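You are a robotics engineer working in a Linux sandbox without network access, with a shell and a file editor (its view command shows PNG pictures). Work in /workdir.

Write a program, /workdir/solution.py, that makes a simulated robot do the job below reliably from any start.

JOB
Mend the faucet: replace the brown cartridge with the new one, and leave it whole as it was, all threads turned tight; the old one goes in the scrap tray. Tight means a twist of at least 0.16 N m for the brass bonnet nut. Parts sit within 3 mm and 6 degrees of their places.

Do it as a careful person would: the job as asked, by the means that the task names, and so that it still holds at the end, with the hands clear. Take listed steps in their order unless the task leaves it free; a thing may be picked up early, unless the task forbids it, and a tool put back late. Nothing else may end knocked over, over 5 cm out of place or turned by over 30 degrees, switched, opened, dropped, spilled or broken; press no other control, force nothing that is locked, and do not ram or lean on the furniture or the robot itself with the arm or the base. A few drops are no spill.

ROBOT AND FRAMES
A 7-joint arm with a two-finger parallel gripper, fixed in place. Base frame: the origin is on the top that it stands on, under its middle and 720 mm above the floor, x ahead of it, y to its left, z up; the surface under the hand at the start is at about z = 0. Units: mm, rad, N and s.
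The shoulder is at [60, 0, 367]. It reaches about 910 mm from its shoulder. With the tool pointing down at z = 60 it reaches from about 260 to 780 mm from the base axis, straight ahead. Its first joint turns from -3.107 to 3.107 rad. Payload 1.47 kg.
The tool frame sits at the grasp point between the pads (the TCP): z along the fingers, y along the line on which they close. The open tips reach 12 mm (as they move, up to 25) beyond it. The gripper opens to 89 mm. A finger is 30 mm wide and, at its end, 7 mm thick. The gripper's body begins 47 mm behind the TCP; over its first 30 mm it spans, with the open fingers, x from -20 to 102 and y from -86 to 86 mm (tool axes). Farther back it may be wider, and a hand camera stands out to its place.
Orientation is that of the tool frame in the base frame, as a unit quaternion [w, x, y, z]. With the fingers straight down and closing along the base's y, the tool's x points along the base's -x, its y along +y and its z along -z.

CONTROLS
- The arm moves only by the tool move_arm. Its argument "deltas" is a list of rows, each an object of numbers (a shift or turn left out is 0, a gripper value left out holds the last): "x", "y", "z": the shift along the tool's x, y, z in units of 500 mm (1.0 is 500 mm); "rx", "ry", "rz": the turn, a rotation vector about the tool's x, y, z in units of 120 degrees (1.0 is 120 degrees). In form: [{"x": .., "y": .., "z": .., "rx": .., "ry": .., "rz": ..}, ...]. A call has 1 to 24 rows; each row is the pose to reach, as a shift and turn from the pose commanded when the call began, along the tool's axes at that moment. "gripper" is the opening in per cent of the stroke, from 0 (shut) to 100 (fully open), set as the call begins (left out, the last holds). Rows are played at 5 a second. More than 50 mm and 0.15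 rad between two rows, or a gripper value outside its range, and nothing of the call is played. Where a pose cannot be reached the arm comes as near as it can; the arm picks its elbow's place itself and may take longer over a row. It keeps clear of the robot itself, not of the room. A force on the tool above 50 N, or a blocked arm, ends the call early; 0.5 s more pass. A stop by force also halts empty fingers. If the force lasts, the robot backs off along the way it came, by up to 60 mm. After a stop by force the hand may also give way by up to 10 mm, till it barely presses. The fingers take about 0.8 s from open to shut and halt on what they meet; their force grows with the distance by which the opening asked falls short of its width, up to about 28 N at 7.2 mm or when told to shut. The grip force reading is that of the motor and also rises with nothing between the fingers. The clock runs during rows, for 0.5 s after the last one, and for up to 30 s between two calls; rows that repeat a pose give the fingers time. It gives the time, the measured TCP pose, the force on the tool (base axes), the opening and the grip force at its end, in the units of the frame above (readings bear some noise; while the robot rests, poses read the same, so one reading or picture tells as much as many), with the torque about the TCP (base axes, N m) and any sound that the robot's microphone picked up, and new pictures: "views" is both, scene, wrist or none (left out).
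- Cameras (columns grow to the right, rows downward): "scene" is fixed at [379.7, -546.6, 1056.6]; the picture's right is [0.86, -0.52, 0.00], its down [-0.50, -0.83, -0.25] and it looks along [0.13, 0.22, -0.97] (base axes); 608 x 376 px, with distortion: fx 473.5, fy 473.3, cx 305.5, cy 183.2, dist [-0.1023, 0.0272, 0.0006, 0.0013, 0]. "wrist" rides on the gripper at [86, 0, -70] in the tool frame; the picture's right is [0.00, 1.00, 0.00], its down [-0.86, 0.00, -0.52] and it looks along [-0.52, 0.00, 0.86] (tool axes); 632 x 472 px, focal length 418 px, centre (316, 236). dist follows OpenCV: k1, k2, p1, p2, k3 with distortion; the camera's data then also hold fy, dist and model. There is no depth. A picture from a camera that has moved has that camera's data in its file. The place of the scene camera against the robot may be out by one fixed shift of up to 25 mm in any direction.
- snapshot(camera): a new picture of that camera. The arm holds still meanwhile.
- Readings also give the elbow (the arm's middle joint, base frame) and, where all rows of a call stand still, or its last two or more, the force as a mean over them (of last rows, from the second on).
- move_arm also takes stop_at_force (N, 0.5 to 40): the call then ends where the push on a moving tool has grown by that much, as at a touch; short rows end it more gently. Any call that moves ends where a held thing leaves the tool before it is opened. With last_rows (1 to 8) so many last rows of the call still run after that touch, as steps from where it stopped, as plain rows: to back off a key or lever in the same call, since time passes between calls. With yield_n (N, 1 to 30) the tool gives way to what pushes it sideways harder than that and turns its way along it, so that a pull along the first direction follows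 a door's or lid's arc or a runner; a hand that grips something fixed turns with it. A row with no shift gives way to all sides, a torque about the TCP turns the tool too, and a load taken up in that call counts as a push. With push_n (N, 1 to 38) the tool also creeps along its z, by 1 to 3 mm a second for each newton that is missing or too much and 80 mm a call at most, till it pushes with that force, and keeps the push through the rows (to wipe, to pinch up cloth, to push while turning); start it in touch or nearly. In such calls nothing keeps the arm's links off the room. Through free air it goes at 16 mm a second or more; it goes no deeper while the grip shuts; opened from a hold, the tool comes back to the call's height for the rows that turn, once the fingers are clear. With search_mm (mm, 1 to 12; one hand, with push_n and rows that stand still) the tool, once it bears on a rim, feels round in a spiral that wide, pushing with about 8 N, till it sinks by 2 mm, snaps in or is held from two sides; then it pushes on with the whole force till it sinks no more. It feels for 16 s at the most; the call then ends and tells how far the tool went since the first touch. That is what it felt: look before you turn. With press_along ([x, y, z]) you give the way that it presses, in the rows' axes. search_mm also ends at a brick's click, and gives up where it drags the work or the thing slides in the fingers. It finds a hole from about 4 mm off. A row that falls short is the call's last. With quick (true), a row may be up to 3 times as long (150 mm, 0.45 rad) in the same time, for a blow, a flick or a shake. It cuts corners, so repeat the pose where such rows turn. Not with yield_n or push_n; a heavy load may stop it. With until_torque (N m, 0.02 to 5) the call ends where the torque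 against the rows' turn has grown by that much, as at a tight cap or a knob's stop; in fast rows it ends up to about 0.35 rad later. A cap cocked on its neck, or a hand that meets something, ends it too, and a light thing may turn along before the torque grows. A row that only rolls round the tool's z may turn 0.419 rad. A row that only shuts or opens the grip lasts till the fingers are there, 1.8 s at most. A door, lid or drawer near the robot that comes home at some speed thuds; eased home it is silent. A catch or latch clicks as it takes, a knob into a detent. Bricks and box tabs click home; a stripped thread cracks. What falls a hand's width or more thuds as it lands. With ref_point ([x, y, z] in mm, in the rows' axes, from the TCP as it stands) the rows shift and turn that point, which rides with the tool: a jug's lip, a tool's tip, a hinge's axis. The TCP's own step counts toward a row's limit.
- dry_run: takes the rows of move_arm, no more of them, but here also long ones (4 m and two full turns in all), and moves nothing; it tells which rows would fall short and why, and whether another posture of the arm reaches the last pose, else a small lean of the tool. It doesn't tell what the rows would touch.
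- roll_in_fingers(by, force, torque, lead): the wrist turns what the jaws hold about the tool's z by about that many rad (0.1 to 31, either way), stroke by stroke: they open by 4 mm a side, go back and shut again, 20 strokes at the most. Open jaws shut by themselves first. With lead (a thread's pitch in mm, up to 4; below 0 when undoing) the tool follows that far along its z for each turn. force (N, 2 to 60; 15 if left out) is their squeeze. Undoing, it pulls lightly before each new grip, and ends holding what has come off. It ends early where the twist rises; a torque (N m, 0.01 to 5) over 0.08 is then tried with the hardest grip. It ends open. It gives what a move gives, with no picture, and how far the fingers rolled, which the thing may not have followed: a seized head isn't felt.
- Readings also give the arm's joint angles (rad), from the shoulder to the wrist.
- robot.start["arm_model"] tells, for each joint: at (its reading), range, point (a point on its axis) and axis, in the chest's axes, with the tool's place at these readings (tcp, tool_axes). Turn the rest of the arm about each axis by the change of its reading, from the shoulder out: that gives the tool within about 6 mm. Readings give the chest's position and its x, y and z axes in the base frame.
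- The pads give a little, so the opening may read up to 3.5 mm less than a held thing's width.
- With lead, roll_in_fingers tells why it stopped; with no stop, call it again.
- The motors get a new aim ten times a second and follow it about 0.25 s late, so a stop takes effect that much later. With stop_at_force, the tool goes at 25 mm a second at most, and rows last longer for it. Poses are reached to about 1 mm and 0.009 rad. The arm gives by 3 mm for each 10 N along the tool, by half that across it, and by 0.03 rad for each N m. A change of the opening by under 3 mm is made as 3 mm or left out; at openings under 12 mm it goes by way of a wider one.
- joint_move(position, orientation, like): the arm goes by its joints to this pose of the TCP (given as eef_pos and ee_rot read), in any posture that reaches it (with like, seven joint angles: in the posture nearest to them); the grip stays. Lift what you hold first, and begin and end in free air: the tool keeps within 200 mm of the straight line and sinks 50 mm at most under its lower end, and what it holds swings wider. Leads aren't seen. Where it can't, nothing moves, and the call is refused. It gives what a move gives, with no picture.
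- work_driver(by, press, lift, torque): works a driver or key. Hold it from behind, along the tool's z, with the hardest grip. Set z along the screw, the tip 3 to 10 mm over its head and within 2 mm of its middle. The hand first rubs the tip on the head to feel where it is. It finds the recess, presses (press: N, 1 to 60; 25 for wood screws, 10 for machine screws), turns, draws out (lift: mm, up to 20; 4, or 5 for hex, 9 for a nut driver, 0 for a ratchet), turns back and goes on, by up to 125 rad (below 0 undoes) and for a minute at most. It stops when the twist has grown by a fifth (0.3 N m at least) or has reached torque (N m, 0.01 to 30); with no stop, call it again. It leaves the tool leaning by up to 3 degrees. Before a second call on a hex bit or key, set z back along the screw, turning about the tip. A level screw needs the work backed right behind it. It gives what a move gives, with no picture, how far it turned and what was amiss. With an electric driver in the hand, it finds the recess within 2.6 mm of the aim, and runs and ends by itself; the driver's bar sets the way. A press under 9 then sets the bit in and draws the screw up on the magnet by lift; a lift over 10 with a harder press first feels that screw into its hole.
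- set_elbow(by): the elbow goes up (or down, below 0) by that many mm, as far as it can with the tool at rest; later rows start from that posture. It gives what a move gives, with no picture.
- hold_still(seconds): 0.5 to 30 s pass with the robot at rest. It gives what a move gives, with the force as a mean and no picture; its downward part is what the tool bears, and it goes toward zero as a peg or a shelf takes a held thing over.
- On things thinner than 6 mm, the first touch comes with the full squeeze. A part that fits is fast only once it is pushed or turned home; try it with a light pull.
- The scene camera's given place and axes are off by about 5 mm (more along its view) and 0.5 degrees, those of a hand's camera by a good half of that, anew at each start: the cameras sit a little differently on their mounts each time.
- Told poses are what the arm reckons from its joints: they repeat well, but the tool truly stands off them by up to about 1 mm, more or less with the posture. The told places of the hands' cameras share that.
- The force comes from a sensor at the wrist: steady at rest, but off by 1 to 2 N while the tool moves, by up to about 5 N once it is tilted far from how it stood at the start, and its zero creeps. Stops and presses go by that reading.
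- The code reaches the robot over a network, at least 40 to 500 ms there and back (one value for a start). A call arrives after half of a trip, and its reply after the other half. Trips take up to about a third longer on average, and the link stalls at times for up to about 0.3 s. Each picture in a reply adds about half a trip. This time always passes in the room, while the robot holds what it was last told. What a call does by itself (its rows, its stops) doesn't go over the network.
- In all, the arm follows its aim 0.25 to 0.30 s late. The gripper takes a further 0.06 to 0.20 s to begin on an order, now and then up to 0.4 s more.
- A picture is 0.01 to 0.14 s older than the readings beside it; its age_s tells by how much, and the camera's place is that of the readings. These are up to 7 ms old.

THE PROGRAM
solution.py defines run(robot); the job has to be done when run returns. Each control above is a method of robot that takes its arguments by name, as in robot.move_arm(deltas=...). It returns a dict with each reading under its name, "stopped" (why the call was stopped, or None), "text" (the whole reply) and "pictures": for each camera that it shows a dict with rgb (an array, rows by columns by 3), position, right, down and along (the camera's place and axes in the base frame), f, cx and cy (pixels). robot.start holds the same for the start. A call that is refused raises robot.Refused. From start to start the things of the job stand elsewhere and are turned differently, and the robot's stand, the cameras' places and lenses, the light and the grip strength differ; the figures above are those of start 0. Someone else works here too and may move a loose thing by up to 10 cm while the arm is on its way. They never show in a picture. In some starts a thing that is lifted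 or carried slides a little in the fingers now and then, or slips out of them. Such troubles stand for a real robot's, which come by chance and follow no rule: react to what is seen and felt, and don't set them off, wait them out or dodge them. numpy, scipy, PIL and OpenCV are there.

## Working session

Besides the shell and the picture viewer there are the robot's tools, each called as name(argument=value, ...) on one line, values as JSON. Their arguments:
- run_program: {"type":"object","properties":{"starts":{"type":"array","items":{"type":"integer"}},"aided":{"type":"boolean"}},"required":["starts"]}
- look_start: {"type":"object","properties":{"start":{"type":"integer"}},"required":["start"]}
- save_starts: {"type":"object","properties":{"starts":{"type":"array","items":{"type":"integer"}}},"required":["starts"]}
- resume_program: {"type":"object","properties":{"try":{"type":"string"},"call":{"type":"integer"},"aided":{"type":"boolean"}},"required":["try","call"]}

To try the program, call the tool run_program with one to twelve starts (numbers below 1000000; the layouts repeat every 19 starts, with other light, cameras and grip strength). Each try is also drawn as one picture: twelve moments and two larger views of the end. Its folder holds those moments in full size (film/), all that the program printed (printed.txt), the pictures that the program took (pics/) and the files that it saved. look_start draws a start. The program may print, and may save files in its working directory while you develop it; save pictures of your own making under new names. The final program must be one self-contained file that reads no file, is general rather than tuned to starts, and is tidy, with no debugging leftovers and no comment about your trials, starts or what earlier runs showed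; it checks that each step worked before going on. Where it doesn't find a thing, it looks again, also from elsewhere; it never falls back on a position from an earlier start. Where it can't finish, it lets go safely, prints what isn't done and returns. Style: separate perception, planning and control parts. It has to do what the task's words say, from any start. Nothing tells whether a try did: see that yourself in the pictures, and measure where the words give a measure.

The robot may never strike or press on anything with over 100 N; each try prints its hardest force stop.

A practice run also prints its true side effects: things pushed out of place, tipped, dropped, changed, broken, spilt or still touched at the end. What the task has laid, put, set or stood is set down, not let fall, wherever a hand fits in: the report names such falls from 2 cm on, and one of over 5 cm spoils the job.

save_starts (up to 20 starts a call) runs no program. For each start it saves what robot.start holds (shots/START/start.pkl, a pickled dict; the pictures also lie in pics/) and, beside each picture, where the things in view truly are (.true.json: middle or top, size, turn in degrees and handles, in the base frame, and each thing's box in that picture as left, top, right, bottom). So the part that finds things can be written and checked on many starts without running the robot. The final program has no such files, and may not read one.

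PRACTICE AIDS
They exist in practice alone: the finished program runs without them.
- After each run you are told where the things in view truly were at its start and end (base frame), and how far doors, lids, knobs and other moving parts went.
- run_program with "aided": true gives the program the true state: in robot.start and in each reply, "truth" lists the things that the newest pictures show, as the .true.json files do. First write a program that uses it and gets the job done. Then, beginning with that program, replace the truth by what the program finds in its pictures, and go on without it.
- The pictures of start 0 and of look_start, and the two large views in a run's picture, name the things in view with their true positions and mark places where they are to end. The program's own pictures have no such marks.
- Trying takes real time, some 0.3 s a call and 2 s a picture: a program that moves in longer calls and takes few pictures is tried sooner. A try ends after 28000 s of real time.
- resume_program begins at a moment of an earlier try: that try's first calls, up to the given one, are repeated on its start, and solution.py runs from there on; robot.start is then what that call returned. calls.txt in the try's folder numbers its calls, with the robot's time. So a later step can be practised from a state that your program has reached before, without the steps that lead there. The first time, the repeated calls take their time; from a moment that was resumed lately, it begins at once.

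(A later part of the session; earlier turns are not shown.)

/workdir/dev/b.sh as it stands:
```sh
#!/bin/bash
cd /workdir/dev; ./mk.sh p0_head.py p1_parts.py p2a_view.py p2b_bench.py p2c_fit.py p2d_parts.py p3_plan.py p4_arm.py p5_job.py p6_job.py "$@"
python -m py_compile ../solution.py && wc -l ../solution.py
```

```bash
cd /workdir/dev && cat p6_job.py; cat w.py st.py x4.py k.sh f.sh
```

```text
# ======================================================================================
# Control: the job
# ======================================================================================

THREAD_LEAD = 1.5
TIGHTENING_TORQUE = 0.25
DOME_PRESS_OPENING = 18.0
SEATED_WITHIN = {NEW: 14.0, WASHER: 6.0, NUT: 6.5, RING: 6.0, DOME: 4.5, LEVER: 4.0}    # before it is pressed or turned


class Repair(Handler):
    """The steps of the job. Each one checks its result and raises Mishap if that is wrong."""

    def survey(self):
        """Find the mat, the faucet, the tray and the new cartridge."""
        mat = find_mat([View(self.robot.snapshot(camera="scene")["pictures"]["scene"])])
        if mat is None:
            mat = find_mat(list(self.overviews([SHOULDER[:2] + 520.0 * toward(turn) for turn in np.arange(-1.8, 1.81, 0.6)])))
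        need(mat, "the mat is not to be seen")
        views, plate, tray = [], None, None
        for across in (0.0, 70.0, -70.0):
            stations = [mat.place([across, along]) for along in (-260.0, 0.0, 260.0)]
            views += self.overviews(sorted(stations, key=lambda station: -radius(station)))
            mat = find_mat(views, mat.middle, 90.0, 4.0) or mat
            plate, tray = find_plate(views, mat), find_tray(views, mat.middle, 450.0)
            if plate and tray:
                break
        self.bench = Bench(mat, need(plate, "the faucet is not to be seen"), need(tray, "the tray is not to be seen"))
        self.last_seen[NEW] = max((mat.place([0.0, along]) for along in (-300.0, 300.0)), key=radius)
        for view in views:
            pose = search(NEW, view, self.bench)
            if pose:
                self.bench.loose[NEW] = pose
                break

    def calibrate(self):
        """Learn how the wrist camera truly sits, by looking at the faucet from several sides."""
        bench, arm = self.bench, self.arm
        sightings, error = [], math.inf
        poses = [viewpoint(bench.axis)] + [(at(bench.axis, z), hand_axes(bearing(bench.axis) + turn)) for turn, z in
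                                           ((0.0, 300.0), (-1.6, 240.0), (0.0, 236.0), (1.6, 240.0), (0.8, 265.0), (-0.8, 265.0))]
        for pose in filter(None, poses):
            self.cross(*pose)
            sighting = sight_marks(arm.look(), bench.plate)
            if sighting:
                sightings.append(sighting)
                arm.mounting, bench.plate, error = calibrate(sightings, bench.plate)
                if error > 2.5 or len(sightings) >= 5:
                    break
        if len(sightings) < 3 or error > 2.5:
            arm.mounting = np.zeros(6)
            self.find_faucet()
            raise Mishap("the views of the faucet disagree")
        bench.choose_facing()

    def take_off(self, part):
        """Grip the uppermost part on the faucet, free it and lift it clear."""
        bench = self.bench
        view = self.visit(part.opening)
        seat = bench.seat(part)
        pose, score = find_on_axis(part, seat, view, 0.0, 3.0)
        if part in self.last_seen:
            lodged, better = find_on_axis(part, seat, view, 45.0, 4.0)
            if better > score + 0.1 and lodged.foot[2] > seat.foot[2] + 3.0:
                pose, score = lodged, better
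        elif part is NUT and score > 0.55 and apart(pose.foot, bench.plate.middle) < 1.5:
            bench.axis_on_plate = bench.plate.local(pose.foot)
        if score < 0.3 or part is DOME and pose.foot[2] < seat.foot[2] + 3.0:
            pose = seat
        self.close_on(part, pose, square_grip(part, standing(pose.foot, pose.foot[2]), bench.work_heading))
        if part is NUT:
            self.unscrew()
        self.draw_out()

    def unscrew(self):
        arm, bench = self.arm, self.bench
        self.part = None
        bench.stack.append(NUT)
        harder = {}
        for _ in range(5):
            arm.roll(by=-30.0, force=30.0, lead=-THREAD_LEAD, **harder)
            if "come off" in arm.stopped:
                foot = arm.place[2] - tip_reach(NUT.grip_width) - NUT.tip_height
                pose = standing(arm.place, foot, heading_and_lean(arm.axes)[0])
                self.part, self.held, self.gripped = NUT, pose.within(arm.axes, arm.place), arm.opening
                self.forget(NUT)
                return
            harder = {"torque": 0.6} if arm.stopped else {}
        raise Mishap("it does not come off its thread")

    def draw_out(self):
        """Pull the held part up in short steps until nothing holds it, then lift it off the faucet."""
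        arm, part = self.arm, self.part
        start, gone = arm.aim.copy(), 0.0
        for gained in arm.strain(1.8, 38.0):
            gone += gained
            self.check_hold()
            if gone > 2.0 and abs(arm.force[2]) < 3.5 or gone > 24.0:
                break
        if abs(arm.force[2]) >= 3.5:
            arm.shift(start - arm.aim, step=3.0)
            self.release()
            self.bench.stack.append(part)
            raise Mishap("it does not come loose")
        self.rise()
        if abs(self.follow(arm.look())) > 0.0:
            self.rise()

    def lay_aside(self, part):
        """Get a part off the faucet, or out of the hand, and onto the mat."""
        if part in self.bench.stack:
            self.take_off(part)
        elif self.part:
            self.withdraw()
        if self.part:
            self.park()

    def withdraw(self):
        if apart(self.carried.foot, self.bench.axis) < 15.0 and self.carried.foot[2] < STEM_Z:
            self.draw_out()
        else:
            self.rise()

    def in_tray(self):
        pose = self.bench.loose.get(OLD)
        return pose is not None and self.bench.tray.outside(pose.point(25.0)) < -10.0

    def scrap(self, part):
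        """Put the old cartridge in the tray."""
        bench = self.bench
        if self.in_tray():
            return
        if part in bench.stack:
            self.take_off(part)
        elif self.part:
            self.withdraw()
        else:
            self.pick(part)
        for _ in range(3):
            self.cross(*need(bench.choose_tray_spot(self.held), "the tray is out of reach"))
            view = self.arm.look()
            self.follow(view)
            place, axes = need(bench.choose_tray_spot(self.held), "the tray is out of reach")
            if is_tray_floor(view.past(self.load), self.held.moved(axes, place).point(25.0)):
                self.set_down(place, axes, TRAY_FLOOR_Z)
                need(self.in_tray(), "it is not in the tray")
                return
            self.find_tray()
        raise Mishap("the tray's place stays unclear")

    def take_up(self, part):
        """Get a part into the hand upright, setting it down and gripping it anew as often as that needs."""
        if part not in self.bench.stack and part not in self.bench.loose and self.part is None:
            self.locate(part)
        for _ in range(5):
            self.lay_aside(part)
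            if self.pick(part):
                return
        raise Mishap("it cannot be gripped squarely")

    def install(self, part):
        """Put a part on the faucet and make it fast."""
        self.take_up(part)
        self.fit(part)
        if part is NEW:
            self.press_cartridge()
        if part is NUT:
            self.tighten()
        else:
            self.release()
            self.bench.stack.append(part)
        self.rise()
        if part is DOME:
            self.press_dome()
        self.inspect(part)

    def fit(self, part):
        """Bring the held part over the faucet and lower it onto its seat."""
        bench = self.bench
        slide = self.follow(self.visit())
        need(part is not NEW or abs(slide) < 2.2, "it has slid in the fingers")
        axes = hand_axes(bench.work_heading, upright_lean(self.held))
        if part is LEVER:
            axes = spin(wrap(bench.plate.heading - heading_of(axes @ self.held.front)) * UP) @ axes
        stem = bench.stem_at(STEM_Z if part is LEVER else NECK_Z)
        target = bench.axis if part in (NEW, NUT, DOME) else stem
        above = at(stem if part is NUT else target, (COLLAR_Z if part is NEW else STEM_Z) + 7.0) - axes @ self.held.foot
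        self.go((at(above, max(above[2], self.arm.aim[2])), axes), (above, axes))
        if part is NUT:
            self.thread(stem, part.seat_z + 10.3, part.seat_z + 9.0)
        need(self.thread(target, part.seat_z + SEATED_WITHIN[part], part.seat_z - 5.0), "it finds no seat")

    def thread(self, target, level, bottom):
        """Lower the held part over a place till its foot is under `level`; where it stands on a rim, try beside.

        Tells whether it then bears on something.
        """
        arm = self.arm
        offset = arm.aim_axes @ self.held.foot
        centre, aside, lift, misses, rim = target - offset[:2], np.zeros(2), 0.0, [], math.inf
        for _ in range(22):
            way = at(centre + aside - arm.aim[:2], 0.0)
            if lift or np.linalg.norm(way) > 0.4:
                arm.play([(arm.aim + lift * UP + share * way, arm.aim_axes) for share in (0.0, 0.5, 1.0)])
            touched = arm.sink(bottom - offset[2], 2.0, 7.0 if self.part is NEW else 3.0)
            self.check_hold()
            foot = arm.place[2] + offset[2]
            if foot < level:
                return touched
            if foot < rim - 3.0:
                misses, rim = [], foot
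            misses.append((aside, arm.place[:2] - centre))
            aside, lift = next_peck(misses), 2.0
        raise Mishap("it does not go on")

    def press_cartridge(self):
        """Push it home with the finger tips on its shoulder."""
        arm = self.arm
        home = NEW.seat_z + CARTRIDGE.tubes[0][3] + tip_reach(NEW.grip_width)
        for gained in arm.strain(-1.6, 37.0):
            if arm.place[2] < home + 2.0 and gained < 0.4 and arm.force[2] > 18.0:
                break
        depth = arm.place[2]
        arm.relax()
        self.check_hold()
        need(depth < home + 2.5, "it does not go home")

    def tighten(self):
        arm, turned = self.arm, 0.0
        self.part, self.last_seen[NUT] = None, self.carried.foot
        self.bench.stack.append(NUT)
        for _ in range(4):
            turned += arm.roll(by=31.0, force=30.0, lead=THREAD_LEAD, torque=TIGHTENING_TORQUE)
            if arm.stopped:
                break
        need("torque asked" in arm.stopped, "it does not draw tight")
        need(turned > 10.0, "it binds before it is down")

    def press_dome(self):
        """Click the dome home with the finger tips on its top, on either side of the stem."""
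        arm = self.arm
        home = DOME.seat_z + DOME.height + tip_reach(DOME_PRESS_OPENING)
        self.visit(DOME_PRESS_OPENING)
        arm.sink(home + 8.0, 4.8) or arm.sink(home - 3.0, 2.0)
        need(abs(arm.place[2] - home) < 4.0, "it is not down on its seat")
        touch = arm.aim.copy()
        clicked = any(arm.heard for _ in arm.strain(-2.0, 34.0))
        depth = arm.place[2]
        arm.shift(touch - arm.aim, step=3.0)
        self.rise()
        need(clicked or depth < home, "it does not click home")

    def inspect(self, part):
        """See that a part is on its seat, and how the stem stands for the next one."""
        bench = self.bench
        view = self.visit(NUT.opening)
        pose, score = find_on_axis(part, bench.seat(part), view, 0.0, 4.0)
        if score < 0.2:
            self.forget(part)
            raise Mishap("it is not seen on its seat")
        if part is LEVER:
            need(abs(wrap(heading_of(pose.front) - bench.plate.heading)) < math.radians(2.0), "it does not point along the spout")
            return
        covered = COLLAR_Z + 2.0 if part is NEW else part.seat_z + part.height
        stem = find_stem(bench.seat(NEW), view, covered) or bench.seat(NEW)
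        bench.stem_on_plate = stem.within(bench.plate.pose.axes, bench.plate.pose.foot)

    def check_tray(self, part):
        """See that the old cartridge is still in the tray, and put it back if not."""
        if self.in_tray():
            self.last_seen[part] = self.bench.loose[part].foot
            self.find_tray()
            self.forget(part)
            self.locate(part)
        self.scrap(part)

    def attempt(self, step, part=None):
        """Do a step, with several tries."""
        for count in range(8):
            try:
                if count and part:
                    self.recover(part)
                return step(part) if part else step()
            except Mishap as mishap:
                print(f"{part.name if part else step.__name__}: {mishap}")
        raise Mishap("no try worked")

    def leave(self):
        """End with empty, open fingers well above everything."""
        arm, part = self.arm, self.part
        if part:
            with suppress(Mishap, self.robot.Refused):
                self.recover(part)
                self.lay_aside(part)
        with suppress(Mishap, self.robot.Refused):
            if self.part:
                arm.sink(MAT_Z, 4.0)
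        with suppress(Mishap, self.robot.Refused):
            arm.jaws(min(arm.opening + 12.0, FULL_OPENING))
            arm.lift(340.0)


def run(robot):
    repair = Repair(robot)
    steps = [("find the things", repair.survey, None), ("measure the faucet's place", repair.calibrate, None)]
    steps += [(f"take the {part.name} off", repair.lay_aside, part) for part in (LEVER, DOME, RING, NUT, WASHER)]
    steps += [("put the old cartridge in the tray", repair.scrap, OLD)]
    steps += [(f"fit the {part.name}", repair.install, part) for part in (NEW, WASHER, NUT, RING, DOME, LEVER)]
    steps += [("see that the old cartridge is still in the tray", repair.check_tray, OLD)]
    try:
        while steps:
            repair.attempt(*steps[0][1:])
            steps.pop(0)
        print("The faucet is mended.")
    except (Mishap, robot.Refused) as trouble:
        print(f"Stopped ({trouble}). Not done: " + "; ".join(name for name, _, _ in steps) + ".")
    repair.leave()


import pickle, sys, traceback, time
np.set_printoptions(precision=2,suppress=True,linewidth=220)
LOG=open('log.txt','w')
def stack():
    f=sys._getframe(2); out=[]; part=None
    while f:
        s=f.f_locals.get('self')
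        if isinstance(s,Handler):
            out.append(f.f_code.co_name)
            if isinstance(f.f_locals.get('part'),Part): part=f.f_locals['part'].name
        f=f.f_back
    return (part or '')+'/'+'.'.join(n for n in out[::-1] if n not in('attempt',))
def tilt_of(o):
    w,x,y,z=o['ee_rot']; return np.round(-57.3*Rotation.from_quat([x,y,z,w]).as_matrix()[:2,2],1).tolist()
class Spy:
    def __init__(s,robot): s.r=robot; s.start=robot.start; s.Refused=robot.Refused; s.n=0; s.tag='start'; s.shots=[]; s.last=robot.start; s.note(robot.start)
    def note(s,o):
        pics={k:{**v,'rgb':cv2.imencode('.png',v['rgb'])[1]} for k,v in o['pictures'].items()}
        s.shots.append(dict(tag=s.tag,call=s.n,pictures=pics,truth=o.get('truth'),**{k:s.last.get(k) for k in('eef_pos','ee_rot','width')}))
        if o.get('truth'):
            LOG.write('     truth '+' | '.join(f"{t['name'].split()[-1] if 'cartr' not in t['name'] else t['name'].split()[0]} {t['centre']} y{t['yaw']} t{t['tilt']}" for t in o['truth'] if 'centre' in t and 'tilt' in t and any(k in t['name'] for k in('lever','dome','ring','nut','washer','cartridge','body')))+'\n')
    def __getattr__(s,name):
        def f(**k):
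            s.tag=stack()
            o=getattr(s.r,name)(**k); s.n+=1
            if 'eef_pos' in o:
                s.last=o
                ex=[l for l in o['text'].split('\n') if not l.startswith('joints allow') and l.split(':')[0] not in ('stops so far','hardest press of base, trunk or arm so far','time','eef_pos','ee_rot','contact_force','moment','width','grasp_force','joint angles','elbow','chest position','chest axes','mean force')]
                LOG.write(f"{s.n} {s.tag} {name[:4]}{len(k.get('deltas',''))} { {a:round(b,2) if isinstance(b,float) else b for a,b in k.items() if not isinstance(b,list)} or ''} t{o['time']} p{o['eef_pos']} F{o['contact_force']} w{o['width']} q7 {o['joint angles'][6]}{' q56 '+str(o['joint angles'][4:6]) if abs(o['joint angles'][4])>1 else ''} Z{tilt_of(o)} M{o['moment']} E{o['elbow'][2]:.0f} {ex or ''}\n")
            else: LOG.write(f"{s.n} {s.tag} {name} shot {len(s.shots)}\n")
            if o.get('pictures'): s.note(o)
            LOG.flush()
            return o
        return f
    def save(s): pickle.dump(s.shots,open('shots.pkl','wb'))
def show(x):
    if isinstance(x,Pose): return f"Pose({x.foot} h{math.degrees(heading_of(x.front)):.1f} up{x.up*57.3})"
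    if isinstance(x,Slab): return f"Slab({x.middle} h{math.degrees(x.heading):.2f})"
    if isinstance(x,Part): return x.name
    if isinstance(x,Grip): return f"Grip({x.place} {np.array(heading_and_lean(x.axes))} {x.square})"
    if isinstance(x,(tuple,list)): return '('+', '.join(show(y) for y in x if not isinstance(y,(View,Bench)))+')'
    if isinstance(x,np.ndarray): return str(np.array(heading_and_lean(x))) if x.shape==(3,3) else str(x).replace('\n','')
    if isinstance(x,(float,np.floating)): return f"{x:.2f}"
    return str(x)[:60]
def traced(fn,args=True):
    def g(*a,**k):
        t=time.process_time(); r=fn(*a,**k)
        LOG.write(f"     > {fn.__name__}{show(a) if args else ''} = {show(r)} [{time.process_time()-t:.1f}s]\n"); return r
    return g
for _n in 'find_resting follow_plate find_on_axis find_stem centre_in_hand follow_in_hand search is_tray_floor'.split(): globals()[_n]=traced(globals()[_n])
for _n in 'find_mat find_plate find_tray next_peck calibrate'.split(): globals()[_n]=traced(globals()[_n],False)
for _n in 'choose_grip choose_spot choose_tray_spot'.split(): setattr(Bench,_n,traced(getattr(Bench,_n),False))
_init=Mishap.__init__
def _said(self,*a): _init(self,*a); LOG.write(f"!!! MISHAP {a}\n")
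Mishap.__init__=_said
_attempt=Repair.attempt
def dump(r):
    b=r.bench; nm=lambda d:{p.name:v for p,v in d.items()}
    return dict(mounting=r.arm.mounting,bias=r.arm.bias,looks=r.arm.looks,aim=r.arm.aim,aim_axes=r.arm.aim_axes,last_seen=nm(r.last_seen),
      slabs={k:vars(getattr(b,k)) for k in('mat','plate','tray')},stack=[p.name for p in b.stack],loose={k:vars(v) for k,v in nm(b.loose).items()},
      axis_on_plate=b.axis_on_plate,stem=vars(b.stem_on_plate),facing=b.facing)
STATES={}
def attempt(self,step,part=None):
    if self.bench:
        STATES[self.robot.n]=(step.__name__,part and part.name,copy.deepcopy(dump(self))); pickle.dump(STATES,open('states.pkl','wb'))
    return _attempt(self,step,part)
Repair.attempt=attempt
def restore(robot,path,call):
    d=pickle.load(open(path,'rb'))[call][2]; P={p.name:p for p in(LEVER,DOME,RING,NUT,WASHER,OLD,NEW)}
    r=Repair(robot); a=r.arm; a.mounting,a.bias,a.looks=d['mounting'],d['bias'],d['looks']; a.read(robot.start); a.aim,a.aim_axes=d['aim'],d['aim_axes']
    b=r.bench=Bench(*(Slab(**d['slabs'][k]) for k in('mat','plate','tray'))); b.stack=[P[n] for n in d['stack']]; b.loose={P[n]:Pose(**v) for n,v in d['loose'].items()}
    b.axis_on_plate,b.stem_on_plate,b.facing=d['axis_on_plate'],Pose(**d['stem']),d['facing']; r.last_seen={P[n]:v for n,v in d['last_seen'].items()}
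    return r
_run=run
def run(robot):
    spy=Spy(robot)
    try: _run(spy)
    except Exception: print(traceback.format_exc()[-1200:]); LOG.write(traceback.format_exc())
    finally: spy.save(); LOG.flush()


import random
def stress(robot,seed,chance,parts=None):
    rng=random.Random(seed); spy=Spy(robot); inner=Spy.__getattr__; box={'armed':False,'n':0}
    def move_arm(**k):
        r=box.get('r'); rows=k['deltas']; real=inner(spy,'move_arm')
        if r and box['armed'] and r.part and 'stop_at_force' not in k and len(rows)>=3 and abs(rows[-1]['x'])+abs(rows[-1]['y'])+abs(rows[-1]['z'])>0.04 and rng.random()<chance:
            i=rng.randrange(1,len(rows)-1); box['armed']=False; box['n']+=1
            real(**{**k,'deltas':rows[:i]})
            m=lambda w:(np.array([w['x'],w['y'],w['z']]),spin(np.array([w['rx'],w['ry'],w['rz']])*math.radians(120)))
            p0,R0=m(rows[i-1]); more=[]
            for w in rows[i:i+3]:
                p,R=m(w); more.append(dict(zip('x y z rx ry rz'.split(),map(float,[*(R0.T@(p-p0)),*(Rotation.from_matrix(R0.T@R).as_rotvec()/math.radians(120))]))))
            o=real(deltas=more,gripper=min(100,(r.gripped+5)/.888)); o=real(deltas=[{}]*4); o=real(deltas=[{}],gripper=0.0)
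            s=inner(spy,'snapshot')(camera='scene'); T={t['name']:t for t in s.get('truth',[])}
            key={'lever':'lever','dome':'dome','limit ring':'ring','bonnet nut':'nut','washer':'washer','old cartridge':'brown','new cartridge':'new c'}[r.part.name]
            t=[(t['centre'],t['tilt']) for n,t in T.items() if key in n]
            LOG.write(f"### SLIP {r.part.name} {spy.tag} at {o['eef_pos']} -> {t}\n")
            return {**o,'stopped':'the held thing left the tool (test)'}
        return real(**k)
    spy.move_arm=move_arm
    r=box['r']=Repair(spy)
    steps=[(r.survey,None),(r.calibrate,None)]+[(r.lay_aside,p) for p in (LEVER,DOME,RING,NUT,WASHER)]+[(r.scrap,OLD)]+[(r.install,p) for p in (NEW,WASHER,NUT,RING,DOME,LEVER)]+[(r.check_tray,OLD)]
    try:
        for step,part in steps:
            box['armed']=parts is None or part in parts
            try: r.attempt(step,part)
            except Mishap as e:
                print('### FAILED',step.__name__,part and part.name); LOG.write(f'### FAILED {step.__name__} {part and part.name}\n')
                if r.part or part in (None,NEW) or step==r.lay_aside and part in r.bench.stack: break
        r.leave()
    except Exception: print(traceback.format_exc()[-1200:]); LOG.write(traceback.format_exc())
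    finally: spy.save(); LOG.flush()
import builtins
def print(*a):
    s=' '.join(map(str,a))
    if s.startswith('###') or 'Traceback' in s or 'File "' in s: builtins.print(s)
def run(robot):
    stress(robot,int(abs(robot.start['pictures']['scene']['position'][0])*100),0.45)


import random,builtins
def print(*a):
    s=' '.join(map(str,a))
    if s.startswith('###') or 'Traceback' in s or 'File "' in s: builtins.print(s)
KEY={'lever':'lever','dome':'dome','limit ring':'ring','bonnet nut':'nut','washer':'washer','old cartridge':'brown','new cartridge':'new c'}
def run(robot):
    rng=random.Random(int(abs(robot.start['pictures']['scene']['position'][0])*100)); spy=Spy(robot); r=Repair(spy); a=r.arm
    try:
        r.attempt(r.survey); r.attempt(r.calibrate); b=r.bench
        for part,n in ((LEVER,5),(DOME,3),(RING,0),(NUT,3)):
            r.attempt(r.lay_aside,part); out=[]
            try:
                if n: r.attempt(r.take_up,part)
                for k in range(n):
                    spots=b.mat.place(grid([1,0,0],[0,1,0],(45,300),15.0)[:,:2]); spots=spots[[330<radius(s)<560 for s in spots]]
                    xy=spots[np.min([o.outside(spots) for o in b.obstacles()],axis=0).argmax()]
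                    h=bearing(xy)+rng.uniform(-1.8,1.8); z=rng.uniform(110,210)
                    r.cross(at(xy,z+20),hand_axes(h))
                    tilt=[rng.choice((-1,1))*rng.uniform(.7,1.0),0,0] if part is LEVER or k==1 else [0,rng.uniform(.6,.85),0]
                    a.move((at(xy,z),hand_axes(h)@spin(tilt))); r.release(); a.wait(1.0); a.move((at(xy,z+30),hand_axes(h)))
                    s=spy.snapshot(camera='scene'); t=[(t['centre'],t['tilt']) for t in s.get('truth',[]) if KEY[part.name] in t['name']]
                    LOG.write(f"### DROP {part.name} from {z:.0f} -> {t}\n"); n0=spy.n
                    out.append(t and t[0][1])
                    r.attempt(r.take_up,part); s=spy.snapshot(camera='scene'); t=[t['tilt'] for t in s.get('truth',[]) if KEY[part.name] in t['name']]
                    out.append(f'ok{t}/{spy.n-n0}'); LOG.write(f"### GOT {t}\n")
                r.attempt(r.lay_aside,part)
            except Mishap as e:
                out.append('FAILED'); LOG.write('### FAILED\n')
                if r.part: r.release()
            print('###',part.name,out)
        r.leave()
    except Exception: print(traceback.format_exc()[-1200:]); LOG.write(traceback.format_exc())
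    finally: spy.save(); LOG.flush()
#!/bin/bash
# k.sh run from to truthkey : key lines only
awk -v a=$2 -v b=$3 -v k="$4" '/^[0-9]/{n=$1} n<a||n>b{next} /snapshot shot/{shot=$NF} /truth/{m=split($0,t,"|"); for(i=1;i<=m;i++) if(t[i]~k && t[i]!=last){last=t[i]; print n" T" t[i]}; next} /###|MISHAP|> search|> find_resting|> choose_|heard|short|limit at/{print n" s"shot" "$0}' /workdir/runs/$1/log.txt | grep -v "set_0" | sed -E "s/ +/ /g; s/\[ /[/g; s/\.0([],])/\1/g; s/([0-9])\.[0-9]{2}([] ])/\1\2/g; s/ \[[0-9]+\.[0-9]s\]//; s/M\[[^]]*\]//; s/find_resting\([a-z ]+, Pose\([^)]*\), (True|False)\)/rest/" | cut -c1-${5:-150}
#!/bin/bash
# f.sh run from to truthkey width
awk -v a=$2 -v b=$3 '/^[0-9]/{n=$1} n>=a&&n<=b' /workdir/runs/$1/log.txt | grep -v snapshot | sed -E "s/; the commanded pose now lies on the row's line, as far along as the tool got//; s/the force on the tool changed by as much as was asked/touch/; s/\{'stop_at_force': ([0-9.]+)\}/sf\1/; s/ +/ /g; s/\[ /[/g; s/\.0([],])/\1/g; s/M\[[^]]*\]//; s/ t[0-9]+\.[0-9] / /" | awk -v k="$4" '/truth/{n=split($0,a,"|"); for(i=1;i<=n;i++) if(a[i]~k) print "   T" a[i]; next} {print}' | cut -c1-${5:-200}
```

```bash
cd /workdir/dev && ./b.sh w.py
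```

```text
2043 ../solution.py
```

run_program(starts=[16,17,18,1], aided=true)

```text
start 16: the program ran to its end; ended at 760 s after 318 calls; force stops 0; side effects: none; picture: runs/030_start16/film.png
truly, at the start (base frame, mm): faucet body middle [-5.0, -503.0, 62.0], turned -61.0 degrees; new cartridge middle [410.0, -648.0, 52.0], turned 14.0 degrees; chrome faucet lever middle [-6.0, -504.0, 169.0], turned -61.0 degrees; chrome dome cover middle [20.0, -490.0, 127.0], turned -61.0 degrees; scrap tray top [219.0, -641.0, 16.0], turned -15.0 degrees; leaflet middle [320.0, -345.0, 133.0], turned -45.0 degrees; white guest towel middle [505.0, -39.0, 176.0], its own corners [[419.0, 31.0, 60.0], [574.0, -122.0, 59.0], [592.0, -107.0, 88.0], [436.0, 45.0, 88.0]], 11% lying open
truly, at the end (base frame, mm): faucet body middle [-5.0, -504.0, 62.0], turned -61.0 degrees; chrome faucet lever middle [-7.0, -505.0, 170.0], turned -62.0 degrees; chrome dome cover middle [20.0, -490.0, 127.0], turned -61.0 degrees; brown cartridge middle [218.0, -639.0, 56.0], turned 14.0 degrees; scrap tray top [219.0, -641.0, 16.0], turned -15.0 degrees; scrap tray middle [219.0, -641.0, 25.0], turned -15.0 degrees; faucet parts board middle [98.0, -528.0, 6.0], turned -42.0 degrees; leaflet middle [320.0, -345.0, 133.0], turned -45.0 degrees
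lever: stopped in row 4: the held thing left the tool; the commanded pose is now the measured one
lever: it is not where it was
The faucet is mended.

start 17: the program ran to its end; ended at 713 s after 277 calls; force stops 0; side effects: none; picture: runs/030_start17/film.png
truly, at the start (base frame, mm): faucet body middle [-7.0, -500.0, 62.0], turned -30.0 degrees; new cartridge middle [283.0, -765.0, 52.0], turned -20.0 degrees; chrome faucet lever middle [-8.0, -502.0, 169.0], turned -30.0 degrees; chrome dome cover middle [7.0, -476.0, 127.0], turned -30.0 degrees; scrap tray top [156.0, -677.0, 16.0], turned -107.0 degrees; faucet parts board middle [108.0, -518.0, 6.0], turned -45.0 degrees
truly, at the end (base frame, mm): faucet body middle [-7.0, -500.0, 62.0], turned -30.0 degrees; chrome faucet lever middle [-9.0, -503.0, 170.0], turned -30.0 degrees; chrome dome cover middle [7.0, -476.0, 127.0], turned -29.0 degrees; brown cartridge middle [159.0, -673.0, 56.0], turned 9.0 degrees; scrap tray top [156.0, -677.0, 16.0], turned -107.0 degrees; scrap tray middle [156.0, -677.0, 25.0], turned -107.0 degrees; faucet parts board middle [108.0, -518.0, 6.0], turned -45.0 degrees; leaflet middle [300.0, -333.0, 133.0], turned -45.0 degrees
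The faucet is mended.

start 18: the program ran to its end; ended at 627 s after 274 calls; force stops 0; side effects: none; picture: runs/030_start18/film.png
truly, at the start (base frame, mm): faucet body middle [330.0, 224.0, 62.0], turned 136.0 degrees; new cartridge middle [246.0, 779.0, 52.0], turned -141.0 degrees; chrome faucet lever middle [331.0, 225.0, 169.0], turned 136.0 degrees; chrome dome cover middle [311.0, 204.0, 127.0], turned 136.0 degrees; scrap tray top [315.0, 568.0, 16.0], turned 77.0 degrees; faucet parts board middle [322.0, 461.0, 6.0], turned 91.0 degrees; scrap tray middle [315.0, 568.0, 25.0], turned 77.0 degrees; leaflet middle [35.0, 510.0, 133.0], turned 90.0 degrees
truly, at the end (base frame, mm): faucet body middle [330.0, 224.0, 62.0], turned 136.0 degrees; chrome faucet lever middle [333.0, 226.0, 170.0], turned 136.0 degrees; chrome dome cover middle [311.0, 204.0, 127.0], turned 135.0 degrees; brown cartridge middle [312.0, 568.0, 56.0], turned 157.0 degrees; scrap tray top [315.0, 568.0, 16.0], turned 77.0 degrees; scrap tray middle [315.0, 568.0, 25.0], turned 77.0 degrees; faucet parts board middle [322.0, 461.0, 6.0], turned 91.0 degrees; leaflet middle [35.0, 510.0, 133.0], turned 90.0 degrees
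The faucet is mended.

start 1: the program ran to its end; ended at 680 s after 262 calls; force stops 0; side effects: none; picture: runs/030_start1/film.png
truly, at the start (base frame, mm): faucet body middle [218.0, -298.0, 62.0], turned 12.0 degrees; new cartridge middle [742.0, -166.0, 52.0], turned 132.0 degrees; chrome faucet lever middle [218.0, -300.0, 169.0], turned 12.0 degrees; chrome dome cover middle [212.0, -271.0, 127.0], turned 12.0 degrees; scrap tray top [588.0, -371.0, 16.0], turned 151.0 degrees
truly, at the end (base frame, mm): faucet body middle [218.0, -298.0, 62.0], turned 12.0 degrees; chrome faucet lever middle [218.0, -302.0, 170.0], turned 11.0 degrees; chrome dome cover middle [212.0, -271.0, 127.0], turned 12.0 degrees; brown cartridge middle [590.0, -369.0, 56.0], turned 55.0 degrees; scrap tray top [588.0, -371.0, 16.0], turned 151.0 degrees; scrap tray middle [588.0, -371.0, 25.0], turned 151.0 degrees; faucet parts board middle [468.0, -293.0, 6.0], turned 1.0 degrees; leaflet middle [470.0, -18.0, 133.0], turned 0.0 degrees
limit ring: stopped in row 7: the held thing left the tool; the commanded pose is now the measured one
The faucet is mended.
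```

```bash
cd /workdir/dev && ls ../runs | tail -5 && grep -n "MISHAP" ../runs/030_*/log.txt | cut -c1-200; grep -h "choose_spot\|choose_grip" ../runs/030_*/log.txt | sed -E 's/.*> (choose_[a-z]+).*\[([0-9.]+)s\]/\1 \2/' | sort | awk '{n[$1]++; s[$1]+=$2; if($2>m[$1])m[$1]=$2} END{for(k in n)print k,n[k],s[k]/n[k],m[k]}'; grep -h "choose_grip" ../runs/030_*/log.txt | grep -c True; grep "choose_grip" ../runs/030_*/log.txt | grep False | cut -c1-200
```

```text
029_start0
030_start1
030_start16
030_start17
030_start18
../runs/030_start1/log.txt:120:!!! MISHAP ('stopped in row 7: the held thing left the tool; the commanded pose is now the measured one',)
../runs/030_start16/log.txt:438:!!! MISHAP ('stopped in row 4: the held thing left the tool; the commanded pose is now the measured one',)
../runs/030_start16/log.txt:492:!!! MISHAP ('it is not where it was',)
choose_grip 33 0.0606061 0.1
choose_spot 47 0.0191489 0.2
26
../runs/030_start16/log.txt:     > choose_grip = Grip([ 405.8  -639.72   50.82] [-1.08  0.3 ] False) [0.0s]
../runs/030_start16/log.txt:     > choose_grip = Grip([ 407.09 -644.56   50.82] [-1.08  0.3 ] False) [0.0s]
../runs/030_start16/log.txt:     > choose_grip = Grip([ 193.03 -394.42   36.7 ] [-2.33 -0.3 ] False) [0.0s]
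../runs/030_start16/log.txt:     > choose_grip = Grip([ -20.61 -338.65   59.48] [-2.17  0.  ] False) [0.0s]
../runs/030_start17/log.txt:     > choose_grip = Grip([ 283.26 -753.74   49.63] [-1.28  0.5 ] False) [0.0s]
../runs/030_start18/log.txt:     > choose_grip = Grip([240.74 771.99  49.63] [1.34 0.5 ] False) [0.0s]
../runs/030_start18/log.txt:     > choose_grip = Grip([246.42 773.63  49.63] [1.33 0.5 ] False) [0.0s]
```

View /workdir/runs/030_start16/film.png

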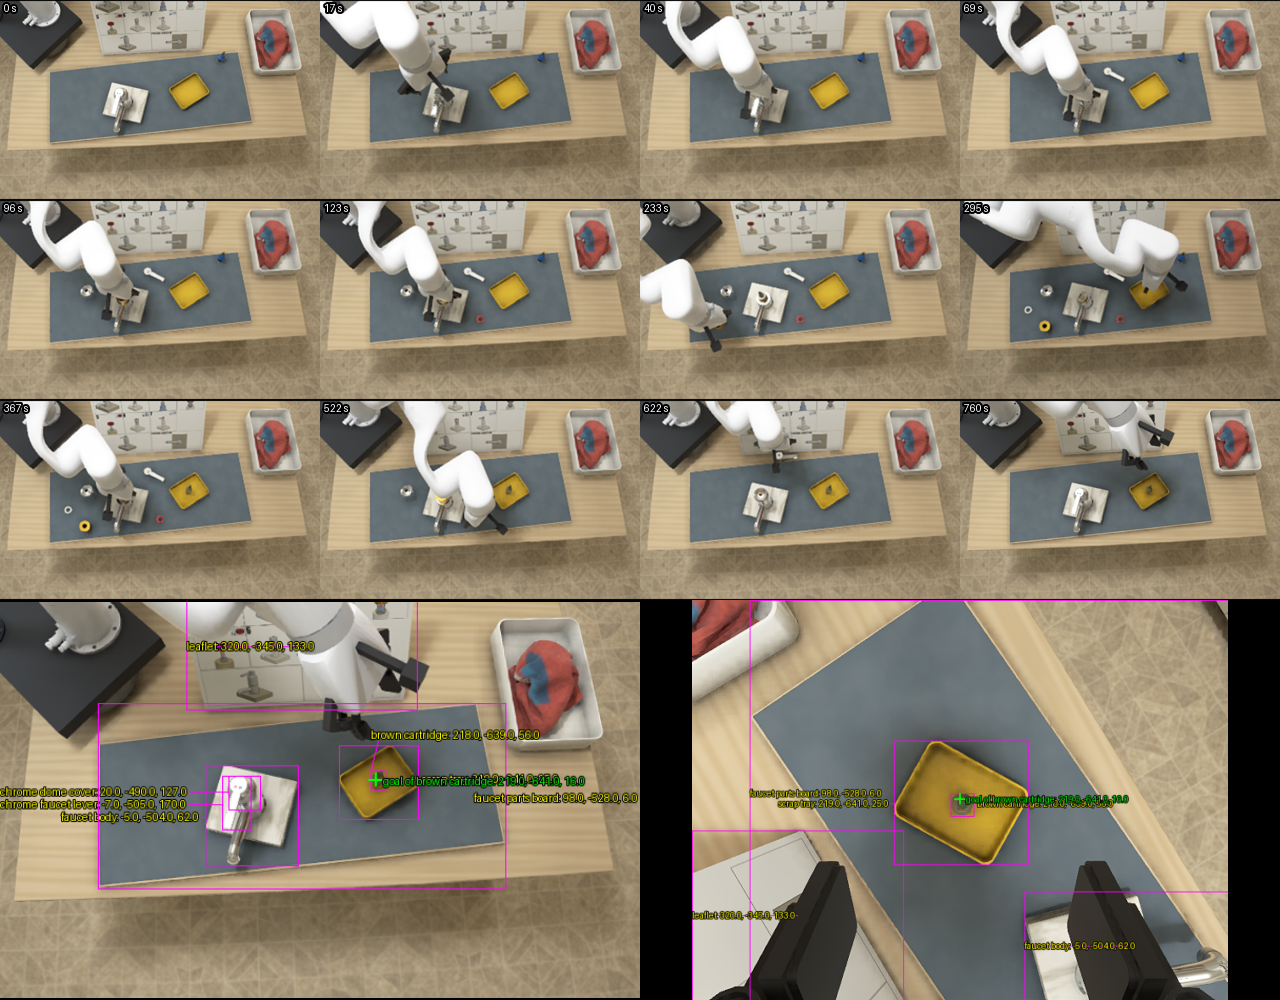

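```bash
cd /workdir/dev && ./k.sh 030_start16 245 318 lever 190
```

```text
246 s 246 dome/install.press_dome move3 t586.9 p[19.1, -490.3, 180.2] F[1.7, 3.3, 15.8] w18.8 q7 0.757 Z[0.2, 0.4]  E628 ['heard: snap']
250 T lever [175, -495, 24] y13.0 t0 
250 s65 > choose_grip = Grip([168 -465 38] [-1 0. ] True)
252 s66 > rest = Pose([168 -465 11] h-77.6 up[-0 -0 57])
257 s67 !!! MISHAP ('stopped in row 4: the held thing left the tool; the commanded pose is now the measured one',)
261 T lever [220, -410, 12] y-134.0 t180 
261 s68 > search(lever) = Pose([198.1 -389 23.5 ] h-43.7 up[-0. -0. -57.3])
261 s68 > choose_grip = Grip([193 -394 36.7 ] [-2 -0.3 ] False)
263 s69 > rest = Pose([198 -389.8 23.5 ] h-41.4 up[-0. -0. -57.3])
267 T lever [219, -409, 12] y-134.0 t180 
268 s70 > choose_spot = ([-38 -325 44], [-0.6 1])
276 s70 > choose_grip = Grip([-20 -338 59] [-2 0. ] False)
279 T lever [-4, -310, 25] y56.0 t90 
279 s71 > rest = Pose([-32 -332 27.2 ] h54.9 up[46 -32 -0. ])
283 T lever [-3, -310, 25] y30.0 t93 
284 s72 > choose_spot = ([-96 -367 46], [-1 0. ])
290 s72 > choose_grip = Grip([-73 -352.2 39] [1.9 0. ] True)
293 T lever [-93, -326, 24] y-168.0 t0 
293 s73 > rest = None
293 s73 !!! MISHAP ('it is not where it was',)
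297 s74 > search(lever) = Pose([-87 -354.9 12.5 ] h101.7 up[0. 0. 57.3])
297 s74 > choose_grip = Grip([-87 -354.9 39] [1 0. ] True)
299 s75 > rest = Pose([-87 -354 12.5 ] h102.0 up[0. 0. 57.3])
306 T lever [-6, -504, 220] y-61.0 t1 
312 T lever [-7, -505, 170] y-62.0 t3 
316 s80 > search(old cartridge) = Pose([216 -639 16.5 ] h-0.0 up[0. 0. 57.3])
```

```bash
cd /workdir/dev && ./k.sh 030_start1 50 85 ring 190; grep -n "choose_grip" ../runs/030_start16/log.txt | head -5; grep -n "choose_grip" ../runs/030_start18/log.txt | head -5
```

```text
50 s18 > choose_spot = ([336 -400 56], [-0 0])
55 s19 > rest = Pose([339 -403 12.8 ] h-55.4 up[-0 0 57])
57 T ring [212, -271, 144] y12.0 t0 
64 T ring [212, -271, 194] y12.0 t0 
64 s22 > choose_spot = ([425 -323 38], [-0 -0. ])
65 s22 65 limit ring/lay_aside.park.cross.go move9 t116.8 p[426.4, -322.5, 199.9] F[-0.1, -0.2, -0.6] w0.0 q7 0.103 Z[0.3, 0]  E639 ['heard: thud', 'stopped in row 7: the held thing left the
65 s22 !!! MISHAP ('stopped in row 7: the held thing left the tool; the commanded pose is now the measured one',)
69 T ring [412, -318, 16] y104.0 t0 
69 s23 > search(limit ring) = Pose([411.2 -317 12.5 ] h0.0 up[0. 0. 57.3])
81 s26 > choose_spot = ([466 -186 48], [-0 -0. ])
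84 s27 > choose_spot = ([466 -186 48], [-0 -0. ])
228:     > choose_grip = Grip([ 405.8  -639.72   50.82] [-1.08  0.3 ] False) [0.0s]
233:     > choose_grip = Grip([ 407.09 -644.56   50.82] [-1.08  0.3 ] False) [0.0s]
257:     > choose_grip = Grip([ 267.05 -535.36   74.44] [-1.2  0. ] True) [0.1s]
302:     > choose_grip = Grip([-156.62 -335.06   37.56] [-2.14  0.  ] True) [0.1s]
329:     > choose_grip = Grip([-151.92 -441.85   48.7 ] [-2.02  0.  ] True) [0.1s]
228:     > choose_grip = Grip([240.74 771.99  49.63] [1.34 0.5 ] False) [0.0s]
233:     > choose_grip = Grip([246.42 773.63  49.63] [1.33 0.5 ] False) [0.0s]
258:     > choose_grip = Grip([210.6  640.13  74.64] [1.34 0.  ] True) [0.1s]
300:     > choose_grip = Grip([425.79 451.26  37.45] [0.89 0.  ] True) [0.1s]
328:     > choose_grip = Grip([216.59 444.89  48.55] [1.23 0.  ] True) [0.1s]
```

```bash
cd /workdir/dev && ./b.sh w.py x4.py
```

```text
2078 ../solution.py
```

run_program(starts=[3,6,9], aided=true)

```text
start 3: the program ran to its end; ended at 1388 s after 582 calls; force stops 0; side effects: none; picture: runs/031_start3/film.png
truly, at the start (base frame, mm): faucet body middle [133.0, -508.0, 62.0], turned -36.0 degrees; new cartridge middle [433.0, -745.0, 52.0], turned 140.0 degrees; chrome faucet lever middle [131.0, -510.0, 169.0], turned -36.0 degrees; chrome dome cover middle [149.0, -486.0, 127.0], turned -36.0 degrees; scrap tray top [368.0, -645.0, 16.0], turned 41.0 degrees; leaflet middle [319.0, -345.0, 133.0], turned -45.0 degrees
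truly, at the end (base frame, mm): faucet body middle [133.0, -508.0, 62.0], turned -36.0 degrees; new cartridge middle [434.0, -745.0, 52.0], turned 140.0 degrees; white thrust washer middle [149.0, -486.0, 134.0], turned -36.0 degrees; red limit ring middle [274.0, -561.0, 16.0], turned 21.0 degrees; chrome faucet lever middle [-6.0, -420.0, 24.0], turned -9.0 degrees; brass bonnet nut middle [-119.0, -338.0, 31.0], turned -130.0 degrees; chrome dome cover middle [-12.0, -296.0, 40.0], turned -136.0 degrees; brown cartridge middle [149.0, -486.0, 135.0], turned -36.0 degrees; scrap tray top [368.0, -645.0, 16.0], turned 41.0 degrees
### lever [180, 'ok[0]/46', 90, 'ok[0]/33', 90, 'ok[0]/26', 180, 'ok[0]/41', 90, 'ok[0]/32']
### dome [180, 'ok[0]/41', 90, 'ok[0]/24', 90, 'ok[0]/24']
### limit ring []
### bonnet nut [180, 'ok[0]/40', 90, 'ok[0]/38', 90, 'ok[0]/38']

start 6: the program ran to its end; ended at 1172 s after 463 calls; force stops 0; side effects: fa dome on the floor; fa lever on the floor; picture: runs/031_start6/film.png
truly, at the start (base frame, mm): faucet body middle [43.0, -405.0, 62.0], turned -42.0 degrees; new cartridge middle [323.0, -740.0, 52.0], turned 90.0 degrees; chrome faucet lever middle [41.0, -406.0, 169.0], turned -42.0 degrees; chrome dome cover middle [61.0, -385.0, 127.0], turned -42.0 degrees; scrap tray top [209.0, -488.0, 16.0], turned 150.0 degrees
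truly, at the end (base frame, mm): faucet body middle [39.0, -402.0, 62.0], turned -45.0 degrees; new cartridge middle [323.0, -740.0, 52.0], turned 90.0 degrees; white thrust washer middle [58.0, -384.0, 134.0], turned -45.0 degrees; red limit ring middle [-77.0, -319.0, 16.0], turned -15.0 degrees; chrome faucet lever middle [-431.0, -884.0, -707.0], turned 65.0 degrees; brass bonnet nut middle [40.0, -562.0, 31.0], turned -107.0 degrees; brown cartridge middle [59.0, -383.0, 135.0], turned -45.0 degrees; scrap tray top [220.0, -487.0, 16.0], turned 144.0 degrees; faucet parts board middle [125.0, -539.0, 6.0], turned -45.0 degrees; scrap tray middle [220.0, -487.0, 25.0], turned 144.0 degrees; leaflet middle [320.0, -345.0, 133.0], turned -45.0 degrees
### lever [90, 'FAILED']
### dome [90, 'FAILED']
### limit ring []
### bonnet nut [90, 'ok[0]/42', 180, 'ok[0]/45', 90, 'ok[0]/23']

start 9: the program ran to its end; ended at 1682 s after 664 calls; force stops 0; side effects: none; picture: runs/031_start9/film.png
truly, at the start (base frame, mm): faucet body middle [415.0, -348.0, 62.0], turned 41.0 degrees; new cartridge middle [747.0, -340.0, 52.0], turned 135.0 degrees; chrome faucet lever middle [416.0, -349.0, 169.0], turned 40.0 degrees; chrome dome cover middle [397.0, -327.0, 127.0], turned 41.0 degrees; scrap tray top [640.0, -333.0, 16.0], turned 0.0 degrees; leaflet middle [458.0, -28.0, 133.0], turned 1.0 degrees; faucet parts board middle [470.0, -293.0, 6.0], turned 0.0 degrees
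truly, at the end (base frame, mm): faucet body middle [415.0, -348.0, 62.0], turned 41.0 degrees; new cartridge middle [747.0, -340.0, 52.0], turned 135.0 degrees; white thrust washer middle [397.0, -327.0, 134.0], turned 41.0 degrees; red limit ring middle [501.0, -216.0, 16.0], turned 64.0 degrees; chrome faucet lever middle [39.0, -415.0, 18.0], turned 117.0 degrees; brass bonnet nut middle [217.0, -400.0, 31.0], turned 11.0 degrees; chrome dome cover middle [156.0, -296.0, 40.0], turned -6.0 degrees; brown cartridge middle [397.0, -327.0, 135.0], turned 41.0 degrees; scrap tray top [640.0, -333.0, 16.0], turned 0.0 degrees; faucet parts board middle [470.0, -293.0, 6.0], turned 0.0 degrees
### lever [90, 'ok[0]/26', 180, 'ok[0]/49', 0, 'ok[0]/16', 170, 'FAILED']
### dome [90, 'ok[0]/27', 0, 'ok[0]/12', 90, 'ok[0]/31']
### limit ring []
### bonnet nut [90, 'ok[0]/43', 90, 'ok[0]/52', 90, 'ok[0]/44']
```

```bash
cd /workdir/dev && grep -n "###" ../runs/031_start6/log.txt | cut -c1-120; ./k.sh 031_start6 20 130 lever 170 | head -70
```

```text
90:### DROP lever from 134 -> [([-431.0, -884.0, -707.0], 90)]
317:### FAILED
365:### DROP dome from 200 -> [([-800.0, -784.0, -695.0], 90)]
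534:### FAILED
614:### DROP bonnet nut from 158 -> [([81.0, -558.0, 33.0], 90)]
685:### GOT [0]
693:### DROP bonnet nut from 173 -> [([8.0, -490.0, 31.0], 180)]
765:### GOT [0]
774:### DROP bonnet nut from 140 -> [([63.0, -547.0, 33.0], 90)]
812:### GOT [0]
21 T lever [41, -406, 169] y-42.0 t5 
29 T lever [42, -406, 201] y-42.0 t5 
29 s12 > choose_spot = ([-76 -316 39.1 ], [-1 0.1 ])
31 T lever [-77, -348, 118] y0.0 t1 
31 s13 > choose_spot = ([-76 -316 39.1 ], [-1 0.1 ])
37 T lever [-77, -348, 24] y0.0 t0 
37 s14 > rest = Pose([-75 -319 11] h-90.6 up[0 0 57.3 ])
37 s14 > choose_grip = Grip([-75 -319 39] [-1 0. ] True)
39 s15 > rest = Pose([-75 -318 11] h-90.6 up[0 0 57.3 ])
43 T lever [-77, -348, 24] y-1.0 t1 
47 s16 47 lever/release move3 {'gripper': 42.79} t80.6 p[-119, -360.6, 134.4] F[-0.2, -0.3, 0.2] w38.5 q7 -1.203 q56 [2.457, 0.471] Z[4.9, 39.7]  E652 ['heard: thud']
50 T lever [-431, -884, -707] y65.0 t90 
50 s17 ### DROP lever from 134 -> [([-431, -884, -707], 90)]
52 s18 > search(lever) = None
56 s20 > search(lever) = None
58 s21 > search(lever) = None
61 s22 > search(lever) = None
64 s23 > search(lever) = None
66 s24 > search(lever) = None
69 s25 > search(lever) = None
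71 s26 > search(lever) = None
73 s27 > search(lever) = None
75 s28 > search(lever) = None
77 s29 > search(lever) = None
79 s30 > search(lever) = None
81 s31 > search(lever) = None
81 s31 !!! MISHAP ('it is not to be seen',)
85 s32 > search(lever) = None
89 s34 > search(lever) = None
91 s35 > search(lever) = None
94 s36 > search(lever) = None
96 s37 > search(lever) = None
98 s38 > search(lever) = None
101 s39 > search(lever) = None
103 s40 > search(lever) = None
105 s41 > search(lever) = None
107 s42 > search(lever) = None
109 s43 > search(lever) = None
111 s44 > search(lever) = None
113 s45 > search(lever) = Pose([312 -502 28.5 ] h-124.2 up[-47 32 0. ])
113 s45 > choose_grip = Grip([303 -496 60] [-2 0. ] False)
115 s46 > rest = Pose([302 -503 28.5 ] h-120.4 up[-49 29 0. ])
115 s46 > choose_grip = Grip([292 -497 60] [-2.1 0. ] False)
117 s47 > rest = Pose([301 -504 28.5 ] h-120.7 up[-49 29 0. ])
120 s47 !!! MISHAP ('the jaws shut to 0 mm, not on it',)
125 s48 > search(lever) = None
129 s50 > search(lever) = Pose([221 -411 28.5 ] h-129.1 up[-44 36 0. ])
129 s50 > choose_grip = Grip([212 -404 60] [-2 0. ] False)
```

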